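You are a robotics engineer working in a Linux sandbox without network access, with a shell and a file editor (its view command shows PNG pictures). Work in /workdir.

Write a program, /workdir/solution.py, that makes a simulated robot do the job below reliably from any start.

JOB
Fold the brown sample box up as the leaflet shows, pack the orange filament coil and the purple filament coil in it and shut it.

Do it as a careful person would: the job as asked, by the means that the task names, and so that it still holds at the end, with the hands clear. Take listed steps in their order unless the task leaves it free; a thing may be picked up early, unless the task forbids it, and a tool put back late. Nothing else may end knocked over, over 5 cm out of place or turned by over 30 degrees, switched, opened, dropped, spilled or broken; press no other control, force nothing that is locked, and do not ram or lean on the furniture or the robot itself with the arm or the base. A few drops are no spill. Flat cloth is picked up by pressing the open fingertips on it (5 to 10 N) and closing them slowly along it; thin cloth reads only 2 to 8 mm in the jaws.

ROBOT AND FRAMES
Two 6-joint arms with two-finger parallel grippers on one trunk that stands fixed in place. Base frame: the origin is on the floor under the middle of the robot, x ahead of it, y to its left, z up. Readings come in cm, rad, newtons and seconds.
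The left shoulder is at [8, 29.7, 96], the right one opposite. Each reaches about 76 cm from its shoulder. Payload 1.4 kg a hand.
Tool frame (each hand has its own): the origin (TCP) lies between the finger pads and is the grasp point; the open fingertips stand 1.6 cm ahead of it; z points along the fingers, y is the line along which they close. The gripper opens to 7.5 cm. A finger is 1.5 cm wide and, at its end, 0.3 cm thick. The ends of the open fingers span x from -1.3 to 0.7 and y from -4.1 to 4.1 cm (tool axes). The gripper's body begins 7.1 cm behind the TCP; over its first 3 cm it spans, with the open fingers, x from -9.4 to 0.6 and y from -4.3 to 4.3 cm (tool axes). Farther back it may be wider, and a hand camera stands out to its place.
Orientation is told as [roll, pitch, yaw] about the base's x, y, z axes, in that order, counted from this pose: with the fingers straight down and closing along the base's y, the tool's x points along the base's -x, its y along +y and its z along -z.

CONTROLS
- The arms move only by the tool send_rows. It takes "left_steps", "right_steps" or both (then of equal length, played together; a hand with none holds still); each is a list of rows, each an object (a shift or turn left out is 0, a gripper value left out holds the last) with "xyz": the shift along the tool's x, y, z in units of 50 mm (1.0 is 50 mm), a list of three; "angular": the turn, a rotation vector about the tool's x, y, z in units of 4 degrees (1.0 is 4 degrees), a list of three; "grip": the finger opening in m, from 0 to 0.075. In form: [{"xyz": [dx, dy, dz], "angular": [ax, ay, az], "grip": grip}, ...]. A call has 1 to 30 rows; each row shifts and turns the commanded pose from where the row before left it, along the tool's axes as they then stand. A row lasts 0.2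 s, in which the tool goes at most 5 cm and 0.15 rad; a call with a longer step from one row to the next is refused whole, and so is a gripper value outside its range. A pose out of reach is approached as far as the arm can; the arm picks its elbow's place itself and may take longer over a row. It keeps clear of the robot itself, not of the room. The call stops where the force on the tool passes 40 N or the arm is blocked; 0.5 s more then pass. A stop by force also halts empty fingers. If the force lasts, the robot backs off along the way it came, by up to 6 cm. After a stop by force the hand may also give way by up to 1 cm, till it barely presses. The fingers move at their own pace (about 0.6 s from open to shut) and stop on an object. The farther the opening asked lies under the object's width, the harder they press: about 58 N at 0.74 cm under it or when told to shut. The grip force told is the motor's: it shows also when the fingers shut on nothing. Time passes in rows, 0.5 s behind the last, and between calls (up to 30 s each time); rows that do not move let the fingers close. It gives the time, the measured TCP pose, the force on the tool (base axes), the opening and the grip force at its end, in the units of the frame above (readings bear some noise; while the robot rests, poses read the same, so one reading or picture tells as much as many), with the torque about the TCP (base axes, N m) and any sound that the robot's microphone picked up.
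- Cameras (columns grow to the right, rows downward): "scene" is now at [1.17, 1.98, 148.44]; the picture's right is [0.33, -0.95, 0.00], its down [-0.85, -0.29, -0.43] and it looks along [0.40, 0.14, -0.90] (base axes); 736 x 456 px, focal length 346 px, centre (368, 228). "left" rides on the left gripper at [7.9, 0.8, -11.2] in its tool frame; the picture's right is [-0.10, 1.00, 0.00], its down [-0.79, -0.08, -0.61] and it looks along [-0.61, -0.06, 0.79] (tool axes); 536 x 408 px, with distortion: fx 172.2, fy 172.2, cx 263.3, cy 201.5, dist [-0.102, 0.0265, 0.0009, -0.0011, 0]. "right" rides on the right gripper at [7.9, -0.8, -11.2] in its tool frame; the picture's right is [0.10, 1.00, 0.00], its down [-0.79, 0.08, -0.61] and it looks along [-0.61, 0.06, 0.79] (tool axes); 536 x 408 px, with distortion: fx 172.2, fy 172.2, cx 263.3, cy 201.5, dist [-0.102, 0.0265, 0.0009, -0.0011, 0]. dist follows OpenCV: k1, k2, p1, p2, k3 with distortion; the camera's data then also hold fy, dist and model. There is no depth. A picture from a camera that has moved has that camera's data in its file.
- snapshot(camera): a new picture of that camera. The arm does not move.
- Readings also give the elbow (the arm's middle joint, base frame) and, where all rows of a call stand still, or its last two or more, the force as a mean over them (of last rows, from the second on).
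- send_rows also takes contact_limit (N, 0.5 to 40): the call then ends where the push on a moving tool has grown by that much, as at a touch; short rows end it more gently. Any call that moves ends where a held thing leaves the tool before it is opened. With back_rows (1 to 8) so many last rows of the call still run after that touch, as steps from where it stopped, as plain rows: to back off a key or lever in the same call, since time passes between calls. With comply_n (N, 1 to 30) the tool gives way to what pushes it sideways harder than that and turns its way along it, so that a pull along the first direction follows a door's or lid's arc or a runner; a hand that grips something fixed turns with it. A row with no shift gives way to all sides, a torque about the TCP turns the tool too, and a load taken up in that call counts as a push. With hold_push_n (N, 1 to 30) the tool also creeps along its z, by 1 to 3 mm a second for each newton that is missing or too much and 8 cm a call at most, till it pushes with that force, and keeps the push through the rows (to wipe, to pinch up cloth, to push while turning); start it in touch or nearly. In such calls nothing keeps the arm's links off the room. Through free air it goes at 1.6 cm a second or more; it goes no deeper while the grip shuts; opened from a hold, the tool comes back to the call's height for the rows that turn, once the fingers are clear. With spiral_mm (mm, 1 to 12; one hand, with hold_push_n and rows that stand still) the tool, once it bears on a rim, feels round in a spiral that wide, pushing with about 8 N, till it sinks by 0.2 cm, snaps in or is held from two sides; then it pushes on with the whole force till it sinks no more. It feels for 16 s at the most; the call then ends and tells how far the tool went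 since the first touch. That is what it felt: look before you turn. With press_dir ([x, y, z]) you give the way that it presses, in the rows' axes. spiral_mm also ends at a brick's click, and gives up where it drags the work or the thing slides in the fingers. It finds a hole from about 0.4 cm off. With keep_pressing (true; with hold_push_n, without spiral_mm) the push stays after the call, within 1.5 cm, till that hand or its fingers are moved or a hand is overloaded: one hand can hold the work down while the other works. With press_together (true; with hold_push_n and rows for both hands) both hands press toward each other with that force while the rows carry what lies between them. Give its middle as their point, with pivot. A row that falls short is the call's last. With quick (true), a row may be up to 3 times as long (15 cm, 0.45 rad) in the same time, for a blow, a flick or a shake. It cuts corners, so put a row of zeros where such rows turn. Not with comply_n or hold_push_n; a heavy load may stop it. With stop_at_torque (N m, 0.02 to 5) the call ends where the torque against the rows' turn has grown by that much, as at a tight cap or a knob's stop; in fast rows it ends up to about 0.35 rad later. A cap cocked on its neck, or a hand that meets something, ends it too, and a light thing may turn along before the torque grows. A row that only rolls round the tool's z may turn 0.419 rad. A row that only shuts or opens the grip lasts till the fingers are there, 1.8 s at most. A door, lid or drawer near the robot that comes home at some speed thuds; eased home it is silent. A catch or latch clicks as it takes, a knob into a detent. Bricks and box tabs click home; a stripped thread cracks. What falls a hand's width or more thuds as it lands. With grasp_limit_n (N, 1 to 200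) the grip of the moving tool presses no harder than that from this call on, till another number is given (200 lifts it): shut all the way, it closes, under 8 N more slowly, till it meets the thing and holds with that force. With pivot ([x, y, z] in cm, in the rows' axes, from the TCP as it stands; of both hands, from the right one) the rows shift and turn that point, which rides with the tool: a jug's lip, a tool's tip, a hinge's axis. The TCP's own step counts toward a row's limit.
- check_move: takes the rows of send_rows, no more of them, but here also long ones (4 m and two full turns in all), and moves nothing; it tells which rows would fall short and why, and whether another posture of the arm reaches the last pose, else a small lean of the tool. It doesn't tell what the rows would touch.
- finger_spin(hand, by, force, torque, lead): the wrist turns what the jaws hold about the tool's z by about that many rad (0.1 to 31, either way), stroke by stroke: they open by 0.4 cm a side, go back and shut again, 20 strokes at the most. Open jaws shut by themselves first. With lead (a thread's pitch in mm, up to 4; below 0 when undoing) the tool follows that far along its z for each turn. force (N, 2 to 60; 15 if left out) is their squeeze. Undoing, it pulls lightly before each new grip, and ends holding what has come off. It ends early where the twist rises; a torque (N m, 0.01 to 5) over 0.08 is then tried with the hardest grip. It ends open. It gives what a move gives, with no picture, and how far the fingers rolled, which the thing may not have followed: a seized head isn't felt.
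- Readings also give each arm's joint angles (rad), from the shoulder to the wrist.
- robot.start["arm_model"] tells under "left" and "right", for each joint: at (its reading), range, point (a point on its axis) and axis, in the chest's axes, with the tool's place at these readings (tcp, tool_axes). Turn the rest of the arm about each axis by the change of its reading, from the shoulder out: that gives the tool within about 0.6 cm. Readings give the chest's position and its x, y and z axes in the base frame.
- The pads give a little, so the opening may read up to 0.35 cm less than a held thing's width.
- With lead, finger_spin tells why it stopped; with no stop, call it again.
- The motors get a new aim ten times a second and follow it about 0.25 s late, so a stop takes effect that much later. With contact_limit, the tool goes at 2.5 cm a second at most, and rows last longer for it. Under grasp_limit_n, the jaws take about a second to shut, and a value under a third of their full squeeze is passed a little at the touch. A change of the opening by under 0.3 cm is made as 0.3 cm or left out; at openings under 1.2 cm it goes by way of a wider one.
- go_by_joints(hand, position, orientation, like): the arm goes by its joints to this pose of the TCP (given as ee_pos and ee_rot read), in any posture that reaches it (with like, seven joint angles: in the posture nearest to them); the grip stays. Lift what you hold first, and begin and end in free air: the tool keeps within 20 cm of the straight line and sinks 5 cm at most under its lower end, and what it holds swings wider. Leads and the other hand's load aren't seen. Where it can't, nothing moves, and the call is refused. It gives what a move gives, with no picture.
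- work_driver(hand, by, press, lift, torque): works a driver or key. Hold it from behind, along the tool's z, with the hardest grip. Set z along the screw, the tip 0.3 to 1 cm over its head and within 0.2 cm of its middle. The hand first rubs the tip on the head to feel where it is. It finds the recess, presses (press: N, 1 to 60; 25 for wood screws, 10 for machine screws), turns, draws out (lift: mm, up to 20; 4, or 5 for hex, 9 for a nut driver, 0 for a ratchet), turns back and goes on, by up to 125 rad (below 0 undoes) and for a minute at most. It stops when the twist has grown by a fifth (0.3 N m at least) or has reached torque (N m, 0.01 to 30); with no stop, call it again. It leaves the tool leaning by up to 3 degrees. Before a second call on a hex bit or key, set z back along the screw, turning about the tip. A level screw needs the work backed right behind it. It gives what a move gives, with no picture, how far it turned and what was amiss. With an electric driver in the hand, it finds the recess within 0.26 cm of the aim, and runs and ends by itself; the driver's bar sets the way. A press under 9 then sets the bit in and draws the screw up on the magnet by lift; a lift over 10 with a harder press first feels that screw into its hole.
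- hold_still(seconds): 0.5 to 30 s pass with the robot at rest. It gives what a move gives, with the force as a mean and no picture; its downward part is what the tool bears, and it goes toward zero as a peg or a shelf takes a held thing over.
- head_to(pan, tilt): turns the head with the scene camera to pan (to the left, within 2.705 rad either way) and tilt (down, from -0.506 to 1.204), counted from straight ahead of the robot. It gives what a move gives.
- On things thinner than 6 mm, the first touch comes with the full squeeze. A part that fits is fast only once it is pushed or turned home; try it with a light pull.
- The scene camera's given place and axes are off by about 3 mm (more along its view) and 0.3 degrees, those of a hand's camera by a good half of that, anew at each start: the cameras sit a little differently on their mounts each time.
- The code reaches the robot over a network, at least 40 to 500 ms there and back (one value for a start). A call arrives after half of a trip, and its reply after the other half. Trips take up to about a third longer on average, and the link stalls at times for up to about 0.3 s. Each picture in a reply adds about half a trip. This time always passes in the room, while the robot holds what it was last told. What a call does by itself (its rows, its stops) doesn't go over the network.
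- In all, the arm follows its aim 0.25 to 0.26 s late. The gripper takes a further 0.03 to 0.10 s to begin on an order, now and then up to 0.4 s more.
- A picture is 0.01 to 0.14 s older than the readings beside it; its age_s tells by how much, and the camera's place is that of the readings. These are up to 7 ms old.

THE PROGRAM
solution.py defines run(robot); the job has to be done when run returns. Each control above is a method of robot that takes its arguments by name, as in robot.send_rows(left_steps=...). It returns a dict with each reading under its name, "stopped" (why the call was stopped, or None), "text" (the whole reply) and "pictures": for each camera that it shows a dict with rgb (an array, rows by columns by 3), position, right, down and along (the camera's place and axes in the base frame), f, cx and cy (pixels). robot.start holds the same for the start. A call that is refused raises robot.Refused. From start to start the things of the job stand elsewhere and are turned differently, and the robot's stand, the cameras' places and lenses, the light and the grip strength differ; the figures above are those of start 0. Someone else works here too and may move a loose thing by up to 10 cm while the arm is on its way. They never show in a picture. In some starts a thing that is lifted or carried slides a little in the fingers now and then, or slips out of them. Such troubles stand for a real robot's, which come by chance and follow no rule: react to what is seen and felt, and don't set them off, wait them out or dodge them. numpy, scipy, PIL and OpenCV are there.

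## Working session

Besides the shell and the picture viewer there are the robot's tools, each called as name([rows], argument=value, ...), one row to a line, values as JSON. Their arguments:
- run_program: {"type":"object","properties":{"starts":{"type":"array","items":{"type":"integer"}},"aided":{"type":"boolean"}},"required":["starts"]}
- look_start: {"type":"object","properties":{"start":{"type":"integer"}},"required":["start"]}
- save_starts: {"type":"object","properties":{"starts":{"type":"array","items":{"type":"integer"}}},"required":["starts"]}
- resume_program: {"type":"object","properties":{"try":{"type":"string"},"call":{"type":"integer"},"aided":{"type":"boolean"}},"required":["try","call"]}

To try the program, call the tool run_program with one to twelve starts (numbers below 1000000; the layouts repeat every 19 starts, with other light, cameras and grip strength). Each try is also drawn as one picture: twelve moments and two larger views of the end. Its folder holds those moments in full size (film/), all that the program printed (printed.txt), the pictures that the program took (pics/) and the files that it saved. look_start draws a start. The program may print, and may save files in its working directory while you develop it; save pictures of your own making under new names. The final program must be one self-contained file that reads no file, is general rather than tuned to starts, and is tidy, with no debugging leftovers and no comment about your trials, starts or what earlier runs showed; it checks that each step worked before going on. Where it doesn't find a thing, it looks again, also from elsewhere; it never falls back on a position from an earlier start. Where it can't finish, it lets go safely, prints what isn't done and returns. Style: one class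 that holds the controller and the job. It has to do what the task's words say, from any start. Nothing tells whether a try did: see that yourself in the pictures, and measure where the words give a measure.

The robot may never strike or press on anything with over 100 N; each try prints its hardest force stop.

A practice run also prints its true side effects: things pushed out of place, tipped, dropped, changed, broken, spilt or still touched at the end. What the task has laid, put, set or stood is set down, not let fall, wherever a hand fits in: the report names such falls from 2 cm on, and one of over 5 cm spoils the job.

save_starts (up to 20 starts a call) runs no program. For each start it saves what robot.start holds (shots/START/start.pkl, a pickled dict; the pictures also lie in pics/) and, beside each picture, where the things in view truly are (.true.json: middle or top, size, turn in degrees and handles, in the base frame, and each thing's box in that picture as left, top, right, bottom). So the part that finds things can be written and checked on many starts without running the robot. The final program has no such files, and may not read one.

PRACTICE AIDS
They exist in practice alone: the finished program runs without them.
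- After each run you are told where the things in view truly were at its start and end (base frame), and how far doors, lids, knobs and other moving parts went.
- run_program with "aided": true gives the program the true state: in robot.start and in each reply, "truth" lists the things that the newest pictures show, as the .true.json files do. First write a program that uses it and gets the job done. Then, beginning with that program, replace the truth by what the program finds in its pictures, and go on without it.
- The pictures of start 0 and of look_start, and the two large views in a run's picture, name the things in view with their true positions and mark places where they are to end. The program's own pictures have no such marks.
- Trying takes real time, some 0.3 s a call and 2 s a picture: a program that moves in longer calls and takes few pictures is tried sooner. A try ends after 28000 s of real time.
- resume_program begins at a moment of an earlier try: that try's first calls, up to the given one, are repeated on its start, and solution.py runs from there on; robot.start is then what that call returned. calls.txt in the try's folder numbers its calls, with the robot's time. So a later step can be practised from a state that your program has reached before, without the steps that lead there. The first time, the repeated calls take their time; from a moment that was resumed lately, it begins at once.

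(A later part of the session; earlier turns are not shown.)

```bash
cd /workdir && cat src/b_ctrl.py
```

```text
class BoxPacker:
    def __init__(self, robot):
        self.robot = robot
        self.now = robot.start
        self.arms = {hand: arm_of(robot.start, hand) for hand in HANDS}
        self.state = np.zeros(SIZE)
        spread = np.zeros(SIZE)
        for hand in HANDS:
            spread[ERRORS[hand]] = [0.025, 0.025, 0.025, 0.05, 0.05, 0.05, 0.5, 0.5, 0.3, 0.12, 0.12, 0.12]
        spread[HEAD] = [0.25, 0.25, 0.35, 0.004, 0.004, 0.004]
        self.cov = np.diag(spread ** 2)
        self.sent = {hand: self.read_pose(hand) for hand in HANDS}
        self.aim = {hand: self.joints(hand) for hand in HANDS}
        self.lead = {hand: np.zeros(6) for hand in HANDS}
        self.grip = {hand: 7.5 for hand in HANDS}
        self.push = {hand: np.zeros(3) for hand in HANDS}
        self.bias = {hand: np.zeros(6) for hand in HANDS}
        self.unsure = {hand: True for hand in HANDS}

    # ---- arms ----

    def joints(self, hand):
        return np.array(self.now[hand + "_joint angles"])[JOINTS]

    def read_pose(self, hand):
        return (np.array(self.now[hand + "_ee_pos"], float),
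                Rotation.from_euler("xyz", self.now[hand + "_ee_rot"]).as_matrix() @ DOWN)

    def true_chain(self, hand, joints, state=None):
        """forward() for these readings, with the arm's estimated errors."""
        errors = (self.state if state is None else state)[ERRORS[hand]]
        tcp, tool, points, axes = forward(self.arms[hand], joints + errors[:6] + sag(self.arms[hand], joints))
        return tcp + errors[6:9], tool, points + errors[6:9], axes

    def pose(self, hand):
        return self.true_chain(hand, self.joints(hand))[:2]

    def aimed(self, hand):
        return self.true_chain(hand, self.aim[hand])[:2]

    def solve(self, hand, position, rotation, joints=None):
        """The readings at which the tool truly has this pose, and by how much it is missed."""
        arm, errors = self.arms[hand], self.state[ERRORS[hand]]
        joints = self.aim[hand] if joints is None else joints
        offset = errors[:6] + sag(arm, joints)
        low, high = arm.limits[:, 0] + 0.05, arm.limits[:, 1] - 0.05
        low[2] = 0.42
        joints, miss = inverse(arm, position - errors[6:9], rotation, joints + offset, low + offset, high + offset)
        return joints - offset, miss

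    def plan(self, hand, waypoints, usual):
        """The rows along straight lines through the waypoints."""
        (position, rotation), joints = self.aimed(hand), self.aim[hand]
        grip, push, rows = self.grip[hand], self.push[hand], []
        for goal in waypoints:
            twist = rotvec(goal.rotation @ rotation.T)
            goal_grip = grip if goal.grip is None else goal.grip
            step = goal.step or usual
            count = int(max(1, np.ceil(max(np.linalg.norm(goal.position - position) / step,
                                           np.linalg.norm(twist) / min(0.11, 0.07 * step),
                                           np.linalg.norm(goal.push - push) / 4, abs(goal_grip - grip) / 2.0))))
            count = 1 if step > 50 else count
            for part in np.arange(1, count + 1) / count:
                joints, miss = self.solve(hand, position + part * (goal.position - position),
                                          turn(part * twist) @ rotation, joints)
                rows.append(Row(joints, grip + part * (goal_grip - grip), push + part * (goal.push - push), goal.aside, miss))
            position, rotation, grip, push = goal.position, goal.rotation, goal_grip, goal.push
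        return rows

    def command(self, hand, row):
        """The pose to command for a row: the soft joints are led by their friction and by the wanted push."""
        arm = self.arms[hand]
        tcp, tool, points, axes = forward(arm, row.joints)
        bias = row.push @ jacobian(tcp + tool @ [0, row.aside, TIP], points, axes)[:3] / JOINT_STIFFNESS
        self.lead[hand] = np.clip(self.lead[hand] + (row.joints + bias - self.aim[hand] - self.bias[hand]) / 0.008, -1, 1)
        self.aim[hand], self.bias[hand], self.grip[hand], self.push[hand] = row.joints, bias, row.grip, row.push
        joints = np.clip(row.joints + bias + self.lead[hand] * JOINT_FRICTION, *(arm.limits + [0.01, -0.01]).T)
        return forward(arm, joints)[:2]

    def subdivided(self, targets):
        """The commanded poses and grips, with more put between those that are too far apart for one row."""
        poses, dense = dict(self.sent), []
        for target in targets:
            moves = {hand: (position - poses[hand][0], rotvec(poses[hand][1].T @ rotation))
                     for hand, (position, rotation, _) in target.items()}
            count = int(max(max(np.linalg.norm(shift) / 4.9, np.linalg.norm(twist) / 0.147)
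                            for shift, twist in moves.values())) + 1
            dense += [{hand: (poses[hand][0] + part * shift, poses[hand][1] @ turn(part * twist), target[hand][2])
                       for hand, (shift, twist) in moves.items()} for part in np.arange(1, count + 1) / count]
            poses.update(dense[-1])
        return dense

    def send(self, targets, **options):
        """One call of send_rows."""
        rows = {hand + "_steps": [] for hand in targets[0]}
        for target in targets:
            for hand, (position, rotation, grip) in target.items():
                before, axes = self.sent[hand]
                rows[hand + "_steps"].append({"xyz": ((position - before) @ axes / 5).tolist(),
                                              "angular": (np.degrees(rotvec(axes.T @ rotation)) / 4).tolist(),
                                              "grip": float(np.clip(grip / 100, 0, 0.075))})
                self.sent[hand] = (position, rotation)
        self.now = self.robot.send_rows(**rows, **options)

    def play(self, plans, sliding=False, **options):
        """Send the planned rows; with sliding, card is meant to slide in the jaws, and that halts nothing."""
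        targets = [{hand: (*self.command(hand, rows[min(index, len(rows) - 1)]), self.grip[hand])
                    for hand, rows in plans.items()} for index in range(max(map(len, plans.values())))]
        while targets:
            targets = self.subdivided(targets)
            batch, targets = targets[:30], targets[30:]
            meant = {hand: (*self.sent[hand], self.grip[hand]) for hand in HANDS}
            self.send(batch, **options)
            stopped, short = self.now["stopped"], re.search(r"as far as the arm can: rows? (\d+)", self.now["text"])
            if stopped:
                self.sent = {hand: self.read_pose(hand) for hand in HANDS}
                self.unsure = {hand: True for hand in HANDS}
            elif short:
                self.sent.update({hand: batch[int(short[1]) - 1][hand][:2] for hand in plans})
                self.unsure.update({hand: True for hand in plans})
            if stopped and sliding and "left the tool" in stopped:
                row = int(re.search(r"stopped in row (\d+)", self.now["text"])[1])
                pressing = {hand: meant[hand] for hand in HANDS if self.push[hand].any()}
                targets = [{**pressing, **target} for target in batch[min(row, len(batch) - 1):] + targets]
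            elif stopped or short:
                for hand in HANDS if stopped else plans:
                    self.aim[hand] = self.joints(hand)
                    self.lead[hand], self.bias[hand], self.push[hand] = np.zeros(6), np.zeros(6), np.zeros(3)
                    self.grip[hand] = min(self.now[hand + "_finger_gap"], 7.5) if hand in plans else self.grip[hand]
                raise Halted(stopped or "out of reach")

    def anchor(self, hand):
        """In free air: command the present pose anew, so that the commanded pose is known again."""
        position, rotation = self.read_pose(hand)
        self.now = self.robot.go_by_joints(hand=hand, position=position.tolist(), orientation=self.now[hand + "_ee_rot"],
                                           like=self.now[hand + "_joint angles"])
        self.sent[hand], self.aim[hand], self.unsure[hand] = (position, rotation), self.joints(hand), False
        self.lead[hand], self.bias[hand], self.push[hand] = np.zeros(6), np.zeros(6), np.zeros(3)

    def move(self, step=2.5, left=None, right=None, **options):
        self.play({hand: self.plan(hand, points, step) for hand, points in zip(HANDS, (left, right)) if points}, **options)

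    def swing(self, **goals):
        """Go through free air by the joints."""
        plans, ends = {}, {}
        for hand, goal in goals.items():
            if self.unsure[hand]:
                self.anchor(hand)
            ends[hand] = self.solve(hand, goal.position, goal.rotation)
        count = int(max(np.abs(joints - self.aim[hand]).max() for hand, (joints, _) in ends.items()) / 0.08) + 2
        for hand, (joints, miss) in ends.items():
            grip = self.grip[hand] if goals[hand].grip is None else goals[hand].grip
            plans[hand] = [Row(self.aim[hand] + part * (joints - self.aim[hand]), grip, np.zeros(3), 0.0, miss)
                           for part in np.arange(1, count + 1) / count]
        self.play(plans)

    def back_off(self, hand, grip):
        """After a halt: open so wide and go up into free air."""
        for _ in range(3):
            position, rotation = self.aimed(hand)
            rise = np.array([0, 0, max(TABLE + 12 - position[2], 1.5)])
            with suppress(Halted):
                self.move(**{hand: [Waypoint(position + part * rise, rotation, grip, np.zeros(3), 0.0, 1.5)
                                    for part in (0.05, 0.1, 1)]})
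                break
        self.anchor(hand)

    # ---- the box frame ----

    def point(self, u, v, w):
        return yawed(self.state[2]) @ [u, v, w] + [self.state[0], self.state[1], TABLE]

    def local(self, point):
        return (point - self.point(0, 0, 0)) @ yawed(self.state[2])

    def at(self, tip, rotation, grip=None, aside=0.0, push=(0, 0, 0), step=None):
        """The waypoint that puts the fingertips (or a point aside of them along the tool's y) at a place on the box."""
        rotation = yawed(self.state[2]) @ rotation
        return Waypoint(self.point(*tip) - rotation @ [0, aside, TIP], rotation, grip, yawed(self.state[2]) @ push,
                        aside, step)

    def tip(self, hand, aside=0.0):
        position, rotation = self.pose(hand)
        return self.local(position + rotation @ [0, aside, TIP])

    def fold(self, name):
        return self.state[FOLDS.start + NAMES.index(name)]

    def expect(self, name, angle, spread):
        index = FOLDS.start + NAMES.index(name)
        self.cov[index, :] = self.cov[:, index] = 0
        self.state[index], self.cov[index, index] = angle, spread ** 2

    def loosen(self, shift, yaw):
        self.cov[BOX, BOX] += np.diag([shift, shift, yaw]) ** 2

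    # ---- seeing ----

    def picture(self, name):
        return camera_of(self.robot.snapshot(camera=name)["pictures"][name])

    def corrected(self, name, camera, state):
        """The camera where it truly is by this state, and how its shift and turn depend on the state.

        Six more entries behind the state hold what the arm's errors do not explain in this one picture."""
        slope = np.hstack([np.zeros((6, SIZE)), np.eye(6)])
        position, axes = camera.position, camera.axes
        if name in HANDS:
            read_tcp, read_tool = forward(self.arms[name], self.joints(name))[:2]
            tcp, tool, points, joint_axes = self.true_chain(name, self.joints(name), state)
            position = tcp + tool @ ((position - read_tcp) @ read_tool + state[ERRORS[name]][9:])
            axes = tool @ read_tool.T @ axes
            slope[:, ERRORS[name]] = np.hstack([jacobian(position, points, joint_axes),
                                                np.vstack([np.hstack([np.eye(3), tool]), np.zeros((3, 6))])])
        else:
            position, axes = position + state[HEAD][:3], turn(state[HEAD][3:]) @ axes
            slope[:, HEAD] = np.eye(6)
        moved = {"position": position + state[SIZE:SIZE + 3], "axes": turn(state[SIZE + 3:]) @ axes}
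        return SimpleNamespace(**{**vars(camera), **moved}), slope

    def track(self, name, camera, slack=1):
        """Fit the box's edges to a picture and update the estimate; gives the share of edges that were found."""
        features = colour_features(camera.rgb)
        prior = np.r_[self.state, np.zeros(6)]
        cov = np.diag(np.r_[np.zeros(SIZE), np.repeat([0.12 * slack, 0.006 * slack] if name in HANDS else [0.02, 0.0003], 3) ** 2] + 1e-8)
        cov[:SIZE, :SIZE] += self.cov
        information = np.linalg.inv(cov)
        state = prior.copy()
        spreads = np.sqrt(np.diag(cov)[FOLDS])

        def look(reach, panels=None):
            view, slope = self.corrected(name, camera, state)
            edges = edge_profiles(view, features, state, reach, panels)
            if edges is not None:
                edges.slope = edges.by_camera @ slope
                edges.slope[:, :FOLDS.stop] += edges.by_state
            return edges

        sure = ~(CARRIED & (spreads > 4)).any(1)
        edges = look(1, sure)
        if edges is not None:
            rigid = cov.copy()
            rigid[FOLDS, :] = rigid[:, FOLDS] = 0
            doubt = np.sqrt(np.percentile(np.einsum("ni,ij,nj->n", edges.slope, rigid, edges.slope), 75))
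            if doubt > 2:
                state += self.best_guess(look(min(int(3 * doubt) + 3, 45), sure), rigid)
        for index in np.flatnonzero(spreads > 4):
            sure = ~(CARRIED & (spreads > 4) & (np.arange(len(NAMES)) > index)).any(1)
            angles = state[FOLDS.start + index] + np.arange(-9 * spreads[index], 4.01 * spreads[index], 2.5)
            scores = []
            for angle in angles[angles > -4]:
                state[FOLDS.start + index] = angle
                edges = look(2, CARRIED[:, index] & sure)
                found = 0 if edges is None else (np.minimum(edges.response.max(1), 0.7) - 0.3)[edges.response.any(1)].sum()
                scores.append(found - min(0.15 * ((angle - prior[FOLDS.start + index]) / spreads[index]) ** 2, 1.2))
            state[FOLDS.start + index] = angles[angles > -4][np.argmax(scores)]
        for reach in (8, 5, 4, 3, 3):
            edges = look(reach)
            if edges is None:
                return 0.0
            response = np.maximum(edges.response - 0.12 - (reach > 5) * np.median(edges.response, 1, keepdims=True), 0)
            step = np.zeros(len(state))
            for width in reach / np.array([2, 2, 3]):
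                expected = edges.slope @ step
                peak = (response * np.exp(-(edges.offsets - expected[:, None]) ** 2 / (2 * max(width, 1.5) ** 2))).argmax(1)
                near = response ** 4 * (np.abs(edges.offsets - edges.offsets[peak][:, None]) < 1.6)
                offset = near @ edges.offsets / (near.sum(1) + 1e-12)
                weight = np.minimum(response[np.arange(len(peak)), peak] / 0.2, 1)
                weight = weight / (1 + ((offset - expected) / max(width / 2, 0.7)) ** 2)
                total = edges.slope.T @ (edges.slope * weight[:, None]) / 4 + information
                step = np.linalg.solve(total, edges.slope.T @ (weight * offset) / 4 - information @ (state - prior))
            state += step
        counted = edges.response.any(1)
        self.found = dict(zip(NAMES, np.bincount(edges.panel, weight > 0.4, len(NAMES))))
        self.fit = (self.corrected(name, camera, state)[0], state, edges, offset, weight)
        share = (weight > 0.4).sum() / (counted.sum() + 20)
        if share > 0.4:
            self.state, self.cov = state[:SIZE], np.linalg.inv(total)[:SIZE, :SIZE]
        return share

    @staticmethod
    def best_guess(edges, cov):
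        """The step within a wide uncertainty that lays most edges on something like them."""
        random = np.random.default_rng(0)
        values, vectors = np.linalg.eigh(cov)
        root = vectors * np.sqrt(np.maximum(values, 0))
        _, strengths, directions = np.linalg.svd(edges.slope @ root, full_matrices=False)
        basis = root @ directions[:6].T
        slope = edges.slope @ basis
        strengths = np.maximum(strengths[:basis.shape[1]] / np.sqrt(len(slope)), 1e-3)
        response = np.maximum(np.minimum(edges.response, 0.7) - np.median(edges.response, 1, keepdims=True), 0)
        guesses = random.normal(size=(6000, basis.shape[1])) * 1.3
        for blur, keep in ((4, 150), (3, 60), (2, 20), (1, 5), (0.7, 1)):
            smooth = cv2.GaussianBlur(response, (0, 0), sigmaX=2 * blur, sigmaY=1e-3) * np.sqrt(blur + 1)
            index = np.rint((guesses @ slope.T - edges.offsets[0]) * 2).astype(int).clip(0, len(edges.offsets) - 1)
            score = smooth[np.arange(len(slope)), index].sum(1) - 0.3 * (guesses ** 2).sum(1)
            best = guesses[np.argsort(-score)[:keep]]
            guesses = np.repeat(best, 3000 // keep, 0)
            guesses = np.vstack([best, guesses + random.normal(size=guesses.shape) * np.minimum(0.5 * blur / strengths, 0.5)])
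        return basis @ best[0]

    def see(self, name):
        return self.track(name, self.picture(name))
```

```bash
cd /workdir && cat src/c_job.py; cat src/dev.py
```

```text
    def look(self, camera="left"):
        return self.see(camera)

    # ---- raising a panel from the table ----

    def jaws(self, name, inner, roll, gap, grip=None, press=0.0, step=None, even=False):
        """The jaws across a crease: the inner fingertip so far out and up from it, the outer one raised by roll."""
        crease = CREASES[name]
        outward = np.append(polar(1, crease.bearing), 0)
        aside = -np.sign(lean(crease.yaw)[:, 1] @ outward) * gap / 2
        point = self.at(np.append(crease.place, inner[1]) + inner[0] * outward, lean(crease.yaw, crease.bearing, roll),
                        gap if grip is None else grip, aside, (0, 0, -press), step)
        return point._replace(aside=0.0) if even else point

    def most_roll(self, name, inner, gap):
        joints = self.aim["left"]
        for roll in range(15, CREASES[name].roll + 1, 5):
            joints, miss = self.solve("left", *self.jaws(name, inner, roll + 2, gap)[:2], joints)
            if miss > 0.3:
                return max(roll - 5, 15)
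        return roll

    def review(self, name, angle, spread, shift=0.4):
        """Look at a panel that has just been let go."""
        if self.unsure["left"]:
            self.anchor("left")
        self.expect(name, angle, spread)
        self.loosen(shift, 2 * shift)
        self.look()

    def pry(self, name, press):
        """Pinch the panel between its crease and its edge and roll the hand, so that it stays up a little."""
        out, up = polar(CREASES[name].width, self.fold(name))
        gap, most = min(out + 1.9, 7.5), min(self.most_roll(name, (0, CARD), out), 45)
        inner, level = out + 0.55 - gap, -2.3
        landed = self.jaws(name, (inner, CARD), level, gap, press=11, even=True)
        self.move(left=[self.jaws(name, (inner, 1.4 + up), level, gap), self.jaws(name, (inner, CARD), level, gap, step=0.5)])
        self.move(left=[landed] + [landed._replace(grip=grip, step=99) for grip in steps(gap, out - 0.2, 0.45)]
                  + [self.jaws(name, (-0.3, CARD), roll, out + 0.1, out - (0.5 if roll < 24 else 0.8),
                               min(press, 11 + 2 * (roll + 3)), 99)
                     for roll in np.r_[level + 1, level + 1, level + 1, steps(level + 1, 16, 3.2), steps(16, most, 5)]], sliding=True)
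        outward = yawed(self.state[2] + CREASES[name].bearing)[:, 0]
        roll = np.degrees(np.arcsin(self.aimed("left")[1][:, 2] @ outward))
        self.move(left=[self.jaws(name, (-0.3, 0.6), roll, 7.5), self.jaws(name, (-0.5, 4), 0.7 * roll, 7.5),
                        self.jaws(name, (-1, 5.5), -2, 7.5)])
        self.review(name, self.fold(name) + 10, 8)

    def clamp(self, name, depth):
        """Shut the jaws so deep on the raised panel's edge, which stands it upright."""
        width, start = CREASES[name].width, min(self.fold(name), 85)
        out, up = polar(width, start)
        path = [self.jaws(name, (out - 5, up + 1.5), 0, 7.5), self.jaws(name, (out - 5, max(up - depth, CARD)), 0, 7.5, step=1)]
        for angle in np.arange(start, 89, 8):
            edge, gap = polar(width, angle), depth / np.tan(np.radians(angle)) + CARD
            path.append(self.jaws(name, (edge[0] + 0.15 - gap, max(edge[1] - depth + 0.15, CARD)), 0, gap, press=2, step=99))
        path += [self.jaws(name, (-0.15, width - depth + 0.15), 0, CARD, 0, 2)] * 2
        self.move(left=path)
        self.tips('clamped')

    def lay_over(self, name, angle, depth, press):
        """Roll the clamped panel over as far as the wrist can follow, then let it turn in the jaws and press it down."""
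        radius = CREASES[name].width - depth
        most = min(self.most_roll(name, polar(radius, 135), CARD), 45)

        def holding(angle, press, loose=0.0):
            roll = np.clip(angle - 90, 0, most)
            gap = CARD + depth * np.sin(np.radians(max(angle - 90 - roll, 0))) + loose
            outer = polar(radius, angle) + polar(CARD / 2, angle - 90) + [0, CARD / 2]
            return self.jaws(name, outer - polar(gap, roll), roll, gap, gap if gap > CARD else 0, press, 99)

        self.move(left=[holding(a, np.interp(a, [90, 120, 150], [2, 5, press])) for a in steps(90, 130, 5)], sliding=True)
        self.move(left=[holding(a, np.interp(a, [90, 120, 150], [2, 5, press])) for a in steps(130, 150, 4)], sliding=True)
        self.move(left=[holding(a, np.interp(a, [90, 120, 150], [2, 5, press])) for a in steps(150, angle, 4)], sliding=True)
        self.tips('laid')
        self.now = self.robot.hold_still(seconds=2)
        rest = 0.6 * angle - 8
        out, up = polar(CREASES[name].width, rest)
        self.move(left=[holding(a, np.interp(a, [130, angle], [2, 0.6 * press]), 1) for a in steps(angle, 110, 7)]
                  + [self.jaws(name, (out - 3, up - 1.5), 0, 6, step=1), self.jaws(name, (out - 3, up + 1.5), 0, 6)], sliding=True)
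        self.review(name, rest, 4, 0.7)

    def carry(self, hand, place):
        """Slide the box, which that hand holds, to this x, y and yaw."""
        tip, rotation = self.local(self.aimed(hand)[0]), yawed(-self.state[2]) @ self.aimed(hand)[1]
        self.state[BOX] = place
        self.move(1.5, **{hand: [self.at(tip + rotation[:, 2] * TIP, rotation)]})
        self.loosen(0.5, 1.5)

    def drag_box(self, place):
        """Press the open fingertips on the flat blank and slide it to this x, y and yaw."""
        spot = np.clip(40 - self.state[0], -6, 6)
        drag = np.append(0.4 * unit(place[:2] - self.state[:2]), 0) @ yawed(place[2])

        def pressing(height, push=(0, 0, 0), step=None):
            return self.at((spot, 3, height), lean(0), 7.5, 0.0, push, step)

        self.swing(left=pressing(8))
        self.see("left")
        self.move(left=[pressing(2), pressing(CARD, step=0.7), pressing(CARD, (0, 0, -8))])
        self.state[BOX] = place
        self.move(1.5, left=[pressing(CARD, 8 * (drag + [0, 0, -1])), pressing(CARD), pressing(8, step=2.5)])
        self.loosen(1, 3)
        self.see("left")

    def raise_panel(self, name, rest, depth=1.6, press=20):
        self.swing(left=self.jaws(name, (-1, 9), -2, 7.5))
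        self.move(left=[self.jaws(name, (-1, 4), -2, 7.5)])
        self.look()
        presses = 0
        for attempt in range(10):
            if self.fold(name) > rest - 3 or presses == 2:
                break
            try:
                if self.fold(name) < 22 or rest < 45:
                    self.pry(name, 17)
                else:
                    self.clamp(name, depth)
                    self.lay_over(name, min(rest / 0.6 + 18, 178), depth, press)
                    presses += 1
            except Halted:
                self.back_off("left", 7.5)
                self.review(name, self.fold(name) + 10, 12, 0.8)
        self.move(left=[self.jaws(name, (-3, 9), 0, 7.5)])

    # ---- the ears ----

    def on_ear(self, ear, angle, height, grip, press=0.0, step=None):
        """The jaws across an ear that stands at this angle, the fingertips so far up its side wall."""
        _, side, end = ear
        rotation, shift = panel_frames({("side", side): self.fold(("side", side)) + 5, ear: angle})[ear]
        x, z = np.array([0, side * end, 0]), np.array([-side, 0, 0])
        tip = rotation @ [side * (7.65 + height), end * (7.82 + (3.4 if side < 0 else 4.4)), 0] + shift
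        tool = np.array([x, np.cross(z, x), z]).T @ about([0, 1, 0], -20 * (side > 0))
        return self.at(tip, rotation @ tool, grip, 0.0, (0, 0, -press), step)

    def fold_ear(self, hand, ear, angle, press):
        start, height = self.fold(ear), 3.9
        self.swing(**{hand: self.on_ear(ear, start, 9, 3.5)})
        self.see(hand)
        self.move(**{hand: [self.on_ear(ear, start, 6.5, 3.5), self.on_ear(ear, start, height, 3.5, step=1),
                            self.on_ear(ear, start, height, 0.3), self.on_ear(ear, start, height, 0, 4)]})
        self.move(**{hand: [self.on_ear(ear, a, height, 0, np.interp(a, [0, 70], [4, press]), 99)
                            for a in steps(start, angle, 6)]})
        self.now = self.robot.hold_still(seconds=2)
        rest = 0.6 * angle - 5
        self.move(**{hand: [self.on_ear(ear, a, height, 0, press, 99) for a in steps(angle, rest, 7)]
                     + [self.on_ear(ear, rest, height, 3), self.on_ear(ear, rest, 9, 3)]})
        self.expect(ear, rest - 5, 8)
        self.expect(("side", ear[1]), self.fold(("side", ear[1])), 3)
        self.loosen(0.7, 3)
        self.see(hand)

    def shift_box(self, place):
        """Take the box by the top of a side wall and slide it to this x, y and yaw."""
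        name = ("side", 1 if self.state[0] + place[0] < 72 else -1)
        out, up = polar(5.8, self.fold(name))

        def across(out, up, grip, step=None):
            return self.at((name[1] * (7.65 + out), 1.5, up), lean(-90), grip, step=step)

        self.swing(left=across(out, 9, 4))
        self.see("left")
        self.move(left=[across(out, 6.5, 4), across(out - 0.3, 4.2, 4, 1.2), across(0.2, 4.2, 0.3), across(0, 4.2, 0)])
        self.carry("left", place)
        self.move(left=[across(0.3, 4.2, 3.5), across(0.8, 9, 4)])
        self.loosen(0.5, 1.5)
        self.see("left")

    # ---- the front wall ----

    def on_floor(self, hand, back, height, grip=None, press=0.0, step=None):
        """The shut fingertips over the box's floor, leaning away from the other hand."""
        side = 1 if hand == "left" else -1
        return self.at((1, side * (2.5 + back), height), lean(0, -90 * side, 28) @ about([0, 1, 0], -15), grip, 0.0,
                       (0, 0, -press), step)

    def hold_floor(self, hand):
        self.swing(**{hand: self.on_floor(hand, 1.5, 10, 0)})
        self.see(hand)
        self.move(**{hand: [self.on_floor(hand, 0, 2), self.on_floor(hand, 0, CARD, step=0.7),
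                            self.on_floor(hand, 0, CARD, press=20)]})

    def leave_floor(self, hand):
        self.move(**{hand: [self.on_floor(hand, 0, CARD), self.on_floor(hand, 1.5, 10)]})

    def crease_top(self, squeeze=30, most=55):
        """Pry up the narrow top of the front wall: one fingertip holds the wall down, the other drags the top up."""
        up = polar(5.7, self.fold("inner"))[1]

        def anchored(behind, roll, gap, press=0.0, step=99, height=CARD, grip=None):
            return self.jaws("inner", (-0.6 - behind, height), roll, gap, grip, press, step, True)

        self.move(left=[anchored(1.2, 0, 7.5, step=2.5, height=up + 1.5), anchored(1.2, 0, 7.5, step=1), anchored(1.2, 0, 7.5, 15, 1)]
                  + [anchored(1.2, np.interp(gap, [3, 5.5, 7.5], [0, 10, 0]), gap, 15) for gap in steps(7.5, 2.4, 0.5)], sliding=True)
        self.move(left=[anchored(1.2, 0, 1.9, 18, grip=0)] * 4
                  + [anchored(np.interp(roll, [5, 25], [1.2, 0.2]), roll, np.interp(roll, [5, 25], [1.8, 0.6]), 18, grip=0)
                     for roll in steps(0, most, 4)], sliding=True, grasp_limit_n=squeeze)
        self.tips('rolled')
        self.now = self.robot.hold_still(seconds=2)
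        self.move(left=[anchored(0.2, 30, 0.6, 10, 1, grip=0), anchored(0.5, 5, 3, step=1.5, height=1), anchored(1, 0, 5, step=2.5, height=8)],
                  sliding=True, grasp_limit_n=200)
        self.expect("top", 35, 4)
        self.review("inner", 42, 8, 1)

    def deepen_top(self):
        """Clamp the top together with the inner wall, right down at its crease, and lay both over."""
        def across(middle, roll, gap, press=0.0, step=99, height=CARD, grip=None):
            return self.jaws("inner", (middle - 0.6 - gap / 2, height), roll, gap, grip, press, step, True)

        self.move(left=[across(0.7, 0, 4, step=2.5, height=8), across(0.5, 0, 4, step=1.5, height=1.5),
                        across(0.3, 0, 4, step=0.7), across(0.3, 0, 4, 12, 1)]
                  + [across(0.3, 0, gap, 12) for gap in (3, 2, 1.2)] + [across(0.3, 0, 0.8, 12, grip=0)] * 5, sliding=True)
        self.move(left=[across(np.interp(roll, [0, 30], [0.3, 0.1]), roll, np.interp(roll, [0, 30], [0.8, 0.5]), 16, grip=0)
                        for roll in steps(0, 58, 3)], sliding=True)
        self.now = self.robot.hold_still(seconds=2)
        self.move(left=[across(0.1, 30, 0.5, 8, 1, grip=0), across(0.3, 5, 4, step=1.5, height=1),
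                        across(0.5, 0, 5, step=2.5, height=8)], sliding=True)
        self.expect("top", 62, 4)
        self.review("inner", 36, 8, 1)

    def on_inner(self, front, roll, radius, grip, lift=0.0, step=None):
        """The jaws across the inner wall, which stands on the front wall's end and leans by roll towards the lid."""
        out, up = polar(5.81, front) + polar(0.68, front + self.fold("top")) + polar(radius, 90 + roll)
        return self.at((-1, -8.15 - out, CARD / 2 + up), lean(0, -90, roll) @ about([0, 1, 0], -12), grip,
                       0.0, (0, 0, lift), step)

    def lift_front(self):
        """Lift the front wall by the inner wall, so that it stays up a little."""
        start = self.fold("top") + self.fold("inner") - 90
        self.move(right=[self.on_inner(0, start, 7.5, 4.5), self.on_inner(0, start, 3.6, 4.5, step=1.2),
                         self.on_inner(0, start, 3.6, 0.3), self.on_inner(0, start, 3.6, 0)])
        self.tips('clamped','right')
        self.move(right=[self.on_inner(a, np.interp(a, [0, 56], [start, 18]), 3.6, 0, 3, 99) for a in steps(0, 56, 4)])
        self.now = self.robot.hold_still(seconds=1.5)
        self.move(right=[self.on_inner(a, np.interp(a, [28, 56], [3, 16]), 3.6, 0, 0, 99) for a in steps(56, 28, 6)]
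                  + [self.on_inner(27, 3, 3.6, 4.5), self.on_inner(27, 3, 8, 4.5)])

    def straddle(self, outer, span, grip=None, push=(0, 0), step=None):
        """One fingertip outside the front wall at (v, w), the other so far from it towards the lid and up."""
        gap = np.hypot(*span)
        point = self.at((0, *outer), lean(0, 90, np.degrees(np.arctan2(span[1], span[0]))),
                        gap if grip is None else grip, -gap / 2, (0, *push), step)
        return point._replace(aside=0.0)

    def folding(self, angle, push):
        """The outer fingertip holds the front wall upright; the other has laid the inner wall over by this angle."""
        top = np.interp(angle, [90, 160], [60, 90])
        radius = np.interp(angle, [90, 115, 135, 180], [1.9, 2.0, 2.35, 3.3])
        tip = [-8.15, 5.96] + polar(0.68, 90 - top) + polar(radius, 90 - angle) + polar(CARD / 2, 180 - angle)
        outer = np.array([-8.45, np.interp(angle, [75, 135], [4.5, 2.7])])
        return self.straddle(outer, tip - outer, None, push, 0.5)

    def lock_front(self):
        self.swing(right=self.straddle((-20, 9), polar(0.3, 55)))
        self.move(right=[self.straddle((-17, 1.3), polar(0.3, 55))])
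        self.move(right=[self.straddle(outer, polar(gap, 55), None, (push, 0), 0.8) for outer, gap, push in
                         (((-12.6, 1.5), 0.3, 1), ((-11.8, 3), 2, 2), ((-10.3, 4), 4, 2), ((-8.7, 4.6), 5, 3))])
        for angle, push in ((70, (2, -1)), (95, (2, -8)), (115, (1, -12)), (135, (0, -14))):
            self.move(right=[self.folding(angle, push)], sliding=True)
        for angle, push in ((150, (0, -14)), (160, (0, -13)), (170, (0, -12)), (179, (0, -12))):
            self.move(right=[self.folding(angle, push)], sliding=True)
            self.tips('f','right')
        self.move(right=[self.straddle((-8.35, 2.4), (1, 0), 0, (0, -16))], sliding=True, grasp_limit_n=15)
        self.now = self.robot.hold_still(seconds=1)
        self.p(self.now['right_finger_gap'], self.now['right_grip_force'], self.truth_text())
        self.move(right=[self.straddle((-9.0, 2.3), (3, 0))], grasp_limit_n=200)
        self.move(right=[self.straddle((-9.0, 9), (3, 0))])

    # ---- the back wall and the lid ----

    def on_flap(self, back, roll, radius, grip, step=None):
        """The jaws across the flap while the back wall and the lid stand at this angle."""
        out, up = polar(21.14, back) + polar(radius, 90 + roll)
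        return self.at((0, 8.15 + out, CARD / 2 + up), lean(0, 90, roll) @ about([0, 1, 0], -15), grip, step=step)

    def behind_lid(self, radius, angle, roll, step=None):
        out, up = polar(radius, angle)
        return self.at((0, 8.15 + out, CARD / 2 + up), lean(0, -90, roll) @ about([0, 1, 0], -15), 0, step=step)

    def raise_back(self):
        start = self.fold("flap") - 90
        self.swing(left=self.on_flap(0, start, 9, 4.5))
        self.see("left")
        self.hold_floor("right")
        start = self.fold("flap") - 90
        self.move(left=[self.on_flap(0, start, 6.5, 4.5), self.on_flap(0, start, 3, 4.5, 1.2), self.on_flap(0, start, 3, 0.3),
                        self.on_flap(0, start, 3, 0)])
        self.move(left=[self.on_flap(a, min(start + a, start + 0.75 * a + 3), 3, 0, 99) for a in steps(0, 55, 3)])
        self.now = self.robot.hold_still(seconds=1)
        self.move(left=[self.on_flap(a, start + 0.75 * a + 3, 3, 0, 99) for a in steps(55, 27, 4)]
                  + [self.on_flap(26, start + 24, 3, 4.5), self.on_flap(26, start + 24, 8, 4.5), self.on_flap(35, 0, 12, 4.5)])
        self.expect("back", 26, 5)
        self.expect("lid", 0, 2)
        self.expect("flap", self.fold("flap"), 5)
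        self.see("left")
        back = self.fold("back")
        self.move(left=[self.behind_lid(29, back + 8, 20), self.behind_lid(26, back - 9, 50), self.behind_lid(19, back - 8, 50)])
        self.move(left=[self.behind_lid(np.interp(a, [25, 60], [19, 16]), a, 50, 99) for a in steps(back - 8, 98, 4)])
        self.now = self.robot.hold_still(seconds=2)
        self.move(left=[self.behind_lid(16, 60, 50), self.behind_lid(22, 35, 50), self.behind_lid(28, 35, 40)])
        self.leave_floor("right")
        self.expect("back", 48, 6)
        self.expect("lid", 3, 5)
        self.see("right")

    def closing(self, angle, push, radius=4.5):
        """One fingertip holds the back wall upright; the other has laid the lid over by this angle."""
        span = [-0.3, 1.37] + polar(radius, 90 + angle) + polar(CARD / 2, angle)
        gap = np.hypot(*span)
        return self.at((0, 8.45, 4.6), lean(0, -90, np.degrees(np.arctan2(span[1], -span[0]))), gap, gap / 2, (0, *push),
                       0.5)._replace(aside=0.0)

    def close_lid(self):
        block = lean(0, 90, 35)
        self.swing(right=self.at((0, -13, 9), block, 0))
        self.see("right")
        self.move(right=[self.at((0, -10.5, 3.5), block), self.at((0, -8.7, 3.5), block, step=0.7)])
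        behind = lean(0, -90, 62)
        self.move(left=[self.at((0, 24, 5), behind, 0), self.at((0, 15, 2.6), behind), self.at((0, 12, 3), behind)])
        for outer, gap, push in (((10.3, 4), 3, 3), ((8.9, 4.6), 5.5, 3)):
            self.move(left=[self.at((0, *outer), behind, gap, gap / 2, (0, -push, 0), 0.8)])
        for angle, push in ((15, (-4, -1)), (30, (-4, -2)), (45, (-4, -4)), (60, (-4, -6)), (75, (-4, -8)), (90, (-4, -12))):
            self.move(left=[self.closing(angle, push)])
        self.move(right=[self.at((0, -11, 5), block), self.at((0, -11, 9), block), self.at((0, -5.5, 9), block)])
        self.move(right=[self.at((0, -5.5, 6.1), block, step=0.6)])
        self.move(right=[self.at((0, -5.5, 6.1), block, push=(0, 0, -15))])
        self.now = self.robot.hold_still(seconds=5)
        self.move(left=[self.closing(80, (0, 0))._replace(grip=7.5), self.at((0, 12, 13), lean(0, -90, 25))])
        self.move(right=[self.at((0, -5.5, 6.1), block), self.at((0, -5.5, 8), block, step=0.5)])
        self.move(right=[self.at((0, -14, 14), block)])


# ================= development harness =================
import pickle, time, sys, os, traceback
np.set_printoptions(precision=2, suppress=True, linewidth=220)
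TN={'front wall':'front','wall top':'top','inner wall':'inner','back wall':'back','lid':'lid','lid flap':'flap','left side':('side',-1),'right side':('side',1),'left lid wing':('wing',-1),'right lid wing':('wing',1),'left back ear':('ear',-1,1),'right back ear':('ear',1,1),'left front ear':('ear',-1,-1),'right front ear':('ear',1,-1)}
def short(n):
    if isinstance(n,str): return n
    return {'side':'S','wing':'W','ear':'E'}[n[0]]+'nf'[n[1]>0]+('FB'[n[2]>0] if len(n)>2 else '')
def vec(v,n=1): return '('+','.join('0' if abs(x)<.5*10.**-n else f'{x:.{n}f}' for x in v)+')'
def true_box(truth):
    now={t['name']:t for t in truth}
    if 'brown sample box' not in now: return None
    b=now['brown sample box']; c=np.array(b['centre']); num=0
    for nm,p in(('lid',None),('front wall',(0,-8.15)),('back wall',(0,8.15)),('left side',(-7.65,0)),('right side',(7.65,0))):
        t=now.get('brown sample box '+nm)
        if t and p: d=np.array(t['pivot'])-c; num+=complex(d[0],d[1])*complex(p[0],-p[1])
    yaw=np.degrees(np.angle(num)) if abs(num)>100 else b['yaw']
    return np.array([c[0],c[1],yaw]),b['tilt'],c[2]
RESUME=None
START=int((re.findall(r'start(\d+)',os.getcwd()) or [0])[-1])
class Spy:
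    def __init__(s,robot,dev): s._r=robot; s._d=dev; s.start=robot.start; s.Refused=robot.Refused
    def __getattr__(s,name):
        def call(**kw):
            d=s._d
            if name=='snapshot': d.mark()
            r=getattr(s._r,name)(**kw); d.got(name,kw,r); return r
        return call
class Dev(BoxPacker):
    verbose=True; use_truth=False
    def __init__(s,robot):
        s.log=[]; s.T={}; s.tb=None; s.n=0; s.out=open('trace.txt','w',buffering=1); s.fits=[]; s.seen_now=set()
        spy=Spy(robot,s)
        if RESUME:
            log=pickle.load(open(f'/workdir/runs/{RESUME[0]}/log.pkl','rb')); spy.start={**log[0]['reply'],**robot.start}; spy.start['chest position']=log[0]['reply']['chest position']
        BoxPacker.__init__(s,spy); s.got('start',{},spy.start); s.n=0
        if RESUME: s.restore(log,RESUME[1]); s.p('RESUMED',RESUME,'ee diff',[vec(np.subtract(robot.start[h+'_ee_pos'],s.now[h+'_ee_pos']),2) for h in HANDS if h+'_ee_pos' in robot.start]); s.got('start',{},robot.start)
    def mark(s): pass
    def got(s,name,kw,r):
        if name not in('snapshot','check_move','start'): s.n+=1
        elif name=='snapshot': s.n+=1
        s.log.append(dict(call=name,n=s.n,kw=kw,reply=r,state=s.state.copy(),cov=s.cov.copy(),aim=dict(s.aim),sent=dict(s.sent),lead=dict(s.lead),grip=dict(s.grip),push=dict(s.push),bias=dict(s.bias),extra={k:pickle.loads(pickle.dumps(getattr(s,k))) for k in getattr(s,'KEEP',()) if hasattr(s,k)}))
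        if 'truth' in r:
            s.seen_now=set()
            for t in r['truth']:
                k=TN.get(t['name'][17:],t['name']); s.T[k]=t; s.seen_now.add(k)
            s.tb=true_box(r['truth']) or s.tb
        for l in r.get('text','').split('\n'):
            if l and not l.startswith(('left_','right_','left joints','right joints','clock','chest','head','taken','stops so far')): s.p('   TEXT',l.replace('out of reach, approached as far as the arm can','OOR').replace('the commanded pose is now the measured one','CMD=MEAS')[:260])
    def p(s,*a): print(*a,file=s.out)
    def truth_text(s):
        if s.tb is None: return ''
        return ' '.join(f"{short(k)}={s.T[k]['now']:.0f}{'' if k in s.seen_now else '?'}" for k in NAMES if k in s.T and abs(s.T[k]['now'])>2.5)+f" | box{vec(s.tb[0])}"+(f" tilt{s.tb[1]}" if s.tb[1] else '')
    def play(s,plans,**kw):
        miss=max(r.miss for rows in plans.values() for r in rows)
        try: BoxPacker.play(s,plans,**kw); ok=None
        except Halted as e: ok=e
        t=f"#{s.n} t={s.now['clock']:.0f} "
        for h in plans:
            p,R=s.aimed(h); F=np.array(s.now[h+'_contact_force'])@yawed(s.state[2]); a=plans[h][-1].aside; q=s.local(p+R@[0,a,TIP])
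            t+=f"{h[0].upper()}{vec(q)} d{vec(s.tip(h,a)-q)} F{vec(F,0)} g{s.now[h+'_finger_gap']:.1f} "
        s.p(t+(f'MISS {miss:.1f} ' if miss>.3 else '')+s.truth_text())
        if ok: raise ok
    def track(s,name,cam,*a,**k):
        t0=time.process_time(); before=s.state.copy(); s.fit=None; sh=BoxPacker.track(s,name,cam,*a,**k)
        s.p(f"#{s.n} see {name} share {sh:.2f} ({time.process_time()-t0:.1f}s) est",' '.join(f"{short(k)}={a:.0f}" for k,a in zip(NAMES,s.state[FOLDS]) if abs(a)>1.5),vec(s.state[:3]),'TRUE',s.truth_text())
        if s.fit is not None: cv2.imwrite(f'fit_{s.n:03d}_{name}.jpg',draw_fit(s.fit),[1,92])
        return sh
    def take_truth(s,folds=True):
        s.state[BOX]=s.tb[0]; s.cov[BOX,:]=0; s.cov[:,BOX]=0; s.cov[BOX,BOX]=np.diag([.05,.05,.3])**2
        for k in NAMES:
            if folds and k in s.seen_now: s.expect(k,s.T[k]['now'],.5)
    def look(s,*a,**k):
        r=BoxPacker.look(s,*a,**k)
        if s.use_truth: s.take_truth()
        return r
    def tips(s,tag,hand='left'):
        g=s.now[hand+'_finger_gap']; sh=0; s.p('     ',tag,vec(s.tip(hand,-g/2)-sh),vec(s.tip(hand,g/2)-sh),'grip',s.now[hand+'_grip_force'],'T',vec(np.array(s.now[hand+'_wrist_torque'])@yawed(s.state[2]),2))
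    def probe(s,tag,hand='left'):
        """true tool pose by one picture, estimate untouched"""
        keep=s.state.copy(),s.cov.copy(); s.loosen(.5,1); s.cov[ERRORS[hand],:]=0; s.cov[:,ERRORS[hand]]=0
        cam=s.picture(hand); model=s.corrected(hand,cam,np.r_[s.state,np.zeros(6)])[0]; p,R=s.pose(hand)
        sh=BoxPacker.track(s,hand,cam,8); c=s.fit[0]; D=c.axes@model.axes.T; R2=D@R; p2=c.position+D@(p-model.position)
        st=s.state; s.state=s.fit[1][:SIZE]; g=s.now[hand+'_finger_gap']
        tips=[s.local(p2+R2@[0,a*g/2,TIP]) for a in(-1,1)]; Y=yawed(s.state[2])
        s.state,s.cov=keep
        s.p(f"      probe {tag} sh {sh:.2f} rot-model{vec(np.degrees(rotvec(D))@Y)} rot-aim{vec(np.degrees(rotvec(R2@s.aimed(hand)[1].T))@Y)} tips{vec(tips[0],2)}{vec(tips[1],2)} grip {s.now[hand+'_grip_force']} T{vec(np.array(s.now[hand+'_wrist_torque'])@Y,2)}")
    def restore(s,log,n):
        i=max(i for i,e in enumerate(log) if e['n']==n); e=log[min(i+1,len(log)-1)]
        s.arms=log[0]['arms']; s.state,s.cov=e['state'],e['cov']; e=log[i]; s.aim,s.sent,s.lead,s.grip,s.push,s.bias=e['aim'],e['sent'],e['lead'],e['grip'],e['push'],e['bias']
        for k,v in e['extra'].items(): setattr(s,k,v)
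        for e in log[:i+1]:
            if 'clock' in e['reply']: s.now=e['reply']
            for t in e['reply'].get('truth',[]): s.T[TN.get(t['name'][17:],t['name'])]=t
        s.unsure={h:False for h in HANDS}; s.n=n; s.log=[dict(e,reply={**e['reply'],'pictures':{}}) for e in log[:i+1]]; s.tb=true_box(list(s.T.values()))
    def save(s):
        s.log[0]['arms']=s.arms; pickle.dump(s.log,open('log.pkl','wb'))
def draw_fit(fit,sc=1.5):
    cam,state,e,off,w=fit
    im=cv2.resize(cam.rgb[...,::-1],None,fx=sc,fy=sc,interpolation=cv2.INTER_CUBIC)
    for p,n,o,k in zip(e.pixel,e.normal,off,w):
        cv2.circle(im,tuple(((p+.5)*sc).astype(int).tolist()),1,(0,255,0) if k>.4 else (0,0,255),-1)
    return im
def run(robot):
    d=Dev(robot)
    try: experiment(d)
    except Exception: d.p(traceback.format_exc()); print('EXCEPTION')
    finally: d.save()
```

```bash
cd /workdir && ls v | tail -30; ls runs | tail -12; cat lk.sh; cat tr.py; cat exp_033.py; ./lk.sh 038 40
```

```text
a.png
b.png
c.png
m0.png
m1.png
s122.png
s131.png
s5.png
s7.png
s9.png
031_start12
032_start12
033_start12
033_start31
033_start50
034_start12
034_start31
034_start50
035_start31
036_start31
037_start31
038_start31
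#!/bin/sh
# compact lock trace of the newest run (or the named one)
d=$(ls -d runs/${1:-0}* | tail -1); sed -E 's/ E[nf]B=-?[0-9?]+//g; s/ \| box.*//; s/ t=[0-9]+//' $d/trace.txt | cut -c1-170 | tail -${2:-40}
import sys,re,glob
# tr.py run from_call to_call [-s: keep see lines in full] ; prints only truth values that changed
run=sys.argv[1]; a=int(sys.argv[2]) if len(sys.argv)>2 else 0; b=int(sys.argv[3]) if len(sys.argv)>3 else 9999
flags=sys.argv[4] if len(sys.argv)>4 else ''
d=[p for p in sorted(glob.glob(f'/workdir/runs/{run}*')) if p.endswith(run)] or sorted(glob.glob(f'/workdir/runs/{run}*'))
last={}; box=None; n=0
for l in open(d[0]+'/trace.txt'):
    l=l.rstrip(); m=re.match(r'#(\d+)',l)
    if m: n=int(m[1])
    def vals(t): return {k:int(v) for k,v,q in re.findall(r'([A-Za-z]+)=(-?\d+)(\??)',t) if k!='t'}
    if '| box' in l:
        head,bx=l.split('| box'); 
        if 'TRUE' in head: head,tt=head.split('TRUE')
        else:
            mm=re.search(r' (?!t=)[A-Za-z]+=-?\d',head); tt=head[mm.start():] if mm else ''; head=head[:mm.start()] if mm else head
        tv=vals(tt); ch=' '.join(f'{k}={tv.get(k,0)}' for k in {**last,**tv} if abs(tv.get(k,0)-last.get(k,0))>2)
        for k in {**last,**tv}:
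            if abs(tv.get(k,0)-last.get(k,0))>2: last[k]=tv.get(k,0)
        p=[float(x) for x in re.findall(r'-?[\d.]+',bx)[:3]]; bt=''
        if box is None or max(abs(p[0]-box[0]),abs(p[1]-box[1]),abs(p[2]-box[2])/4)>.35 or 'tilt' in bx: box=p; bt=' box'+bx
        if ' see ' in head:
            ev=vals(head); e=[float(x) for x in re.findall(r'-?[\d.]+',head[head.rindex('('):])]
            sh=re.search(r'see (\w+) share ([\d.]+)',head)
            bad=' '.join(f'{k}:{ev.get(k,0)}/{tv.get(k,0)}' for k in {**ev,**tv} if abs(ev.get(k,0)-tv.get(k,0))>4)
            l=f'#{n} see {sh[1][0]} {sh[2]} err({e[0]-p[0]:.1f},{e[1]-p[1]:.1f},{e[2]-p[2]:.1f}) {bad} {ch}{bt}'
            if 's' in flags and not bad: continue
        else: l=re.sub(r' t=\d+','',head).rstrip()+' '+ch+bt
    elif l.startswith('      ') and 't' in flags: continue
    if a<=n<=b: print(l.strip()[:200])
def calib(d):
    for k in range(2):
        d.swing(left=d.at((-3,12+3*k,10-4*k),lean(-10-40*k,-30,15+20*k),0)); d.see('left')
def experiment(d):
    flap,wing,passes={12:(100,90,1),31:(100,90,2),50:(82,90,2)}[START]
    d.use_truth=True
    d.take_truth(); d.swing(right=d.at((-8,-45,22),lean(0),0)); calib(d)
    d.drag_box(np.array([38.,16,0]))
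    d.raise_panel('inner',26)
    if d.fold('inner')<33: d.pry('inner',17)
    d.crease_top(30,55)
    for k in range(passes): d.deepen_top()
    d.raise_panel(('side',-1),84)
    d.raise_panel(('side',1),84)
    for ear in (('ear',1,1),('ear',-1,1),('ear',-1,-1)): d.fold_ear('left',ear,148,9)
    d.shift_box((38,9,0))
    d.swing(left=d.at((0,16,14),lean(0),0))
    for k in range(2):
        d.swing(right=d.at((-3,-20-3*k,14-3*k),lean(30+30*k,60,10+15*k),7.5)); d.see('right')
    d.fold_ear('right',('ear',1,-1),148,9)
    d.swing(right=d.on_inner(0,0,10,4.5)); d.look('right')
    d.hold_floor('left'); d.lift_front()
    d.expect('front',27,6); d.expect('inner',d.fold('inner'),5); d.look('right')
    d.lock_front(); d.leave_floor('left')
    if d.T['front']['now']<85: return
    for k in ('front','top','inner',('side',1),('side',-1),('ear',1,-1),('ear',-1,-1)): d.expect(k,89,2)
    d.look('right'); d.swing(right=d.at((0,-20,14),lean(0),0))
    d.raise_panel('flap',flap)
    d.raise_panel(('wing',-1),wing)
    d.raise_panel(('wing',1),wing)
    d.shift_box((38,9,0))
    d.raise_back()
    d.close_lid()
    d.now=d.robot.hold_still(seconds=3); d.see('scene')
#156 L(0,8.0,6.2) d(0.2,0.1,0) F(2,2,11) g7.5 front=48 top=51 inner=37 Sn=81 EnF=82 Sf=84 EfF=83
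#157 L(0,6.7,5.7) d(0.4,-1.2,-0.5) F(-2,0,16) g6.0 front=46 top=51 inner=37 Sn=92 EnF=88 Sf=92 EfF=88
#158 L(0,6.5,5.6) d(0.3,-1.2,-0.6) F(-2,2,19) g5.7 front=46 top=51 inner=37 Sn=92 EnF=88 Sf=92 EfF=88
#159 R(0,-10.4,4.0) d(-0.8,-0.5,-0.8) F(-1,-3,-3) g2.0 front=70 top=51 inner=37 Sn=92 EnF=89 Sf=92 EfF=89
#160 R(0,-8.9,5.4) d(-0.8,-0.9,-1.8) F(-1,-4,-6) g3.9 front=90 top=52 inner=37 Sn=92 EnF=90 Sf=92 EfF=90
#161 R(0,-7.1,6.7) d(-0.7,-0.2,-1.0) F(0,-1,-4) g6.2 front=49 top=54 inner=38 Sn=80 EnF=82 Sf=82 EfF=83
#162 R(0,-7.1,5.7) d(-0.5,0.5,-0.1) F(-1,-1,-4) g4.1 front=58 top=58 inner=42 Sn=76 EnF=82 Sf=80 EfF=83
#163 R(0,-7.1,5.2) d(-0.5,0.4,0.5) F(-4,-3,10) g3.6 front=61 top=57 inner=43 Sn=76 EnF=87 Sf=80 EfF=83
#164 R(0,-7.1,4.5) d(-0.7,0.5,1.3) F(-4,-3,17) g3.3 front=62 top=57 inner=43 Sn=77 EnF=91 Sf=80 EfF=84
#165 R(0,-7.1,3.8) d(-0.6,1.7,2.1) F(-3,-2,21) g3.3 front=73 top=57 inner=44 Sn=79 EnF=108 Sf=80 EfF=101
   TEXT the right forearm leant on something, up to 6 N
#166 R(0,-7.1,3.0) d(-0.7,2.4,2.8) F(-5,-4,20) g3.2 front=78 top=56 inner=44 Sn=81 EnF=117 Sf=82 EfF=109
   TEXT the right forearm leant on something, up to 7 N
#167 R(0,-7.2,2.5) d(-0.6,2.3,3.2) F(-3,-3,24) g2.7 front=78 top=56 inner=45 Sn=82 EnF=118 Sf=82 EfF=109
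   TEXT the right forearm leant on something, up to 5 N
#168 R(0,-7.4,2.1) d(-0.7,2.2,3.4) F(-1,0,29) g2.1 front=79 top=68 inner=31 Sn=83 EnF=120 Sf=84 EfF=112
#169 R(0,-7.7,1.7) d(-0.5,2.2,3.5) F(0,0,29) g1.6 front=78 top=81 inner=16 Sn=83 EnF=121 Sf=84 EfF=113
#170 R(0,-7.8,1.4) d(-0.5,2.3,3.6) F(-2,0,29) g1.2 front=78 top=91 inner=5 Sn=83 EnF=121 Sf=85 EfF=113
   TEXT stopped in row 3 (right hand): the arm was blocked (forearm on the other arm); CMD=MEAS
#171 R(-0.2,-5.6,6.0) d(0,0,0) F(-1,-2,7) g0.0 front=71 top=94 inner=6 Sn=83 EnF=113 Sf=85 EfF=104
Traceback (most recent call last):
  File "solution.py", line 1051, in run
    try: experiment(d)
         ~~~~~~~~~~^^^
  File "solution.py", line 1079, in experiment
    s.move(right=[straddle((-8.35, 1.2), (1, 0), 0, (0, -18))]*3, sliding=True, grasp_limit_n=12)
    ~~~~~~^^^^^^^^^^^^^^^^^^^^^^^^^^^^^^^^^^^^^^^^^^^^^^^^^^^^^^^^^^^^^^^^^^^^^^^^^^^^^^^^^^^^^^^
  File "solution.py", line 451, in move
    self.play({hand: self.plan(hand, points, step) for hand, points in zip(HANDS, (left, right)) if points}, **options)
    ~~~~~~~~~^^^^^^^^^^^^^^^^^^^^^^^^^^^^^^^^^^^^^^^^^^^^^^^^^^^^^^^^^^^^^^^^^^^^^^^^^^^^^^^^^^^^^^^^^^^^^^^^^^^^^^^^^^
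  File "solution.py", line 1008, in play
    if ok: raise ok
           ^^^^^^^^
  File "solution.py", line 1001, in play
    try: BoxPacker.play(s,plans,**kw); ok=None
         ~~~~~~~~~~~~~~^^^^^^^^^^^^^^
  File "solution.py", line 440, in play
    raise Halted(stopped or "out of reach")
<run_path>.Halted: stopped in row 3 (right hand): the arm was blocked (forearm on the other arm); the commanded pose is now the measured one
```

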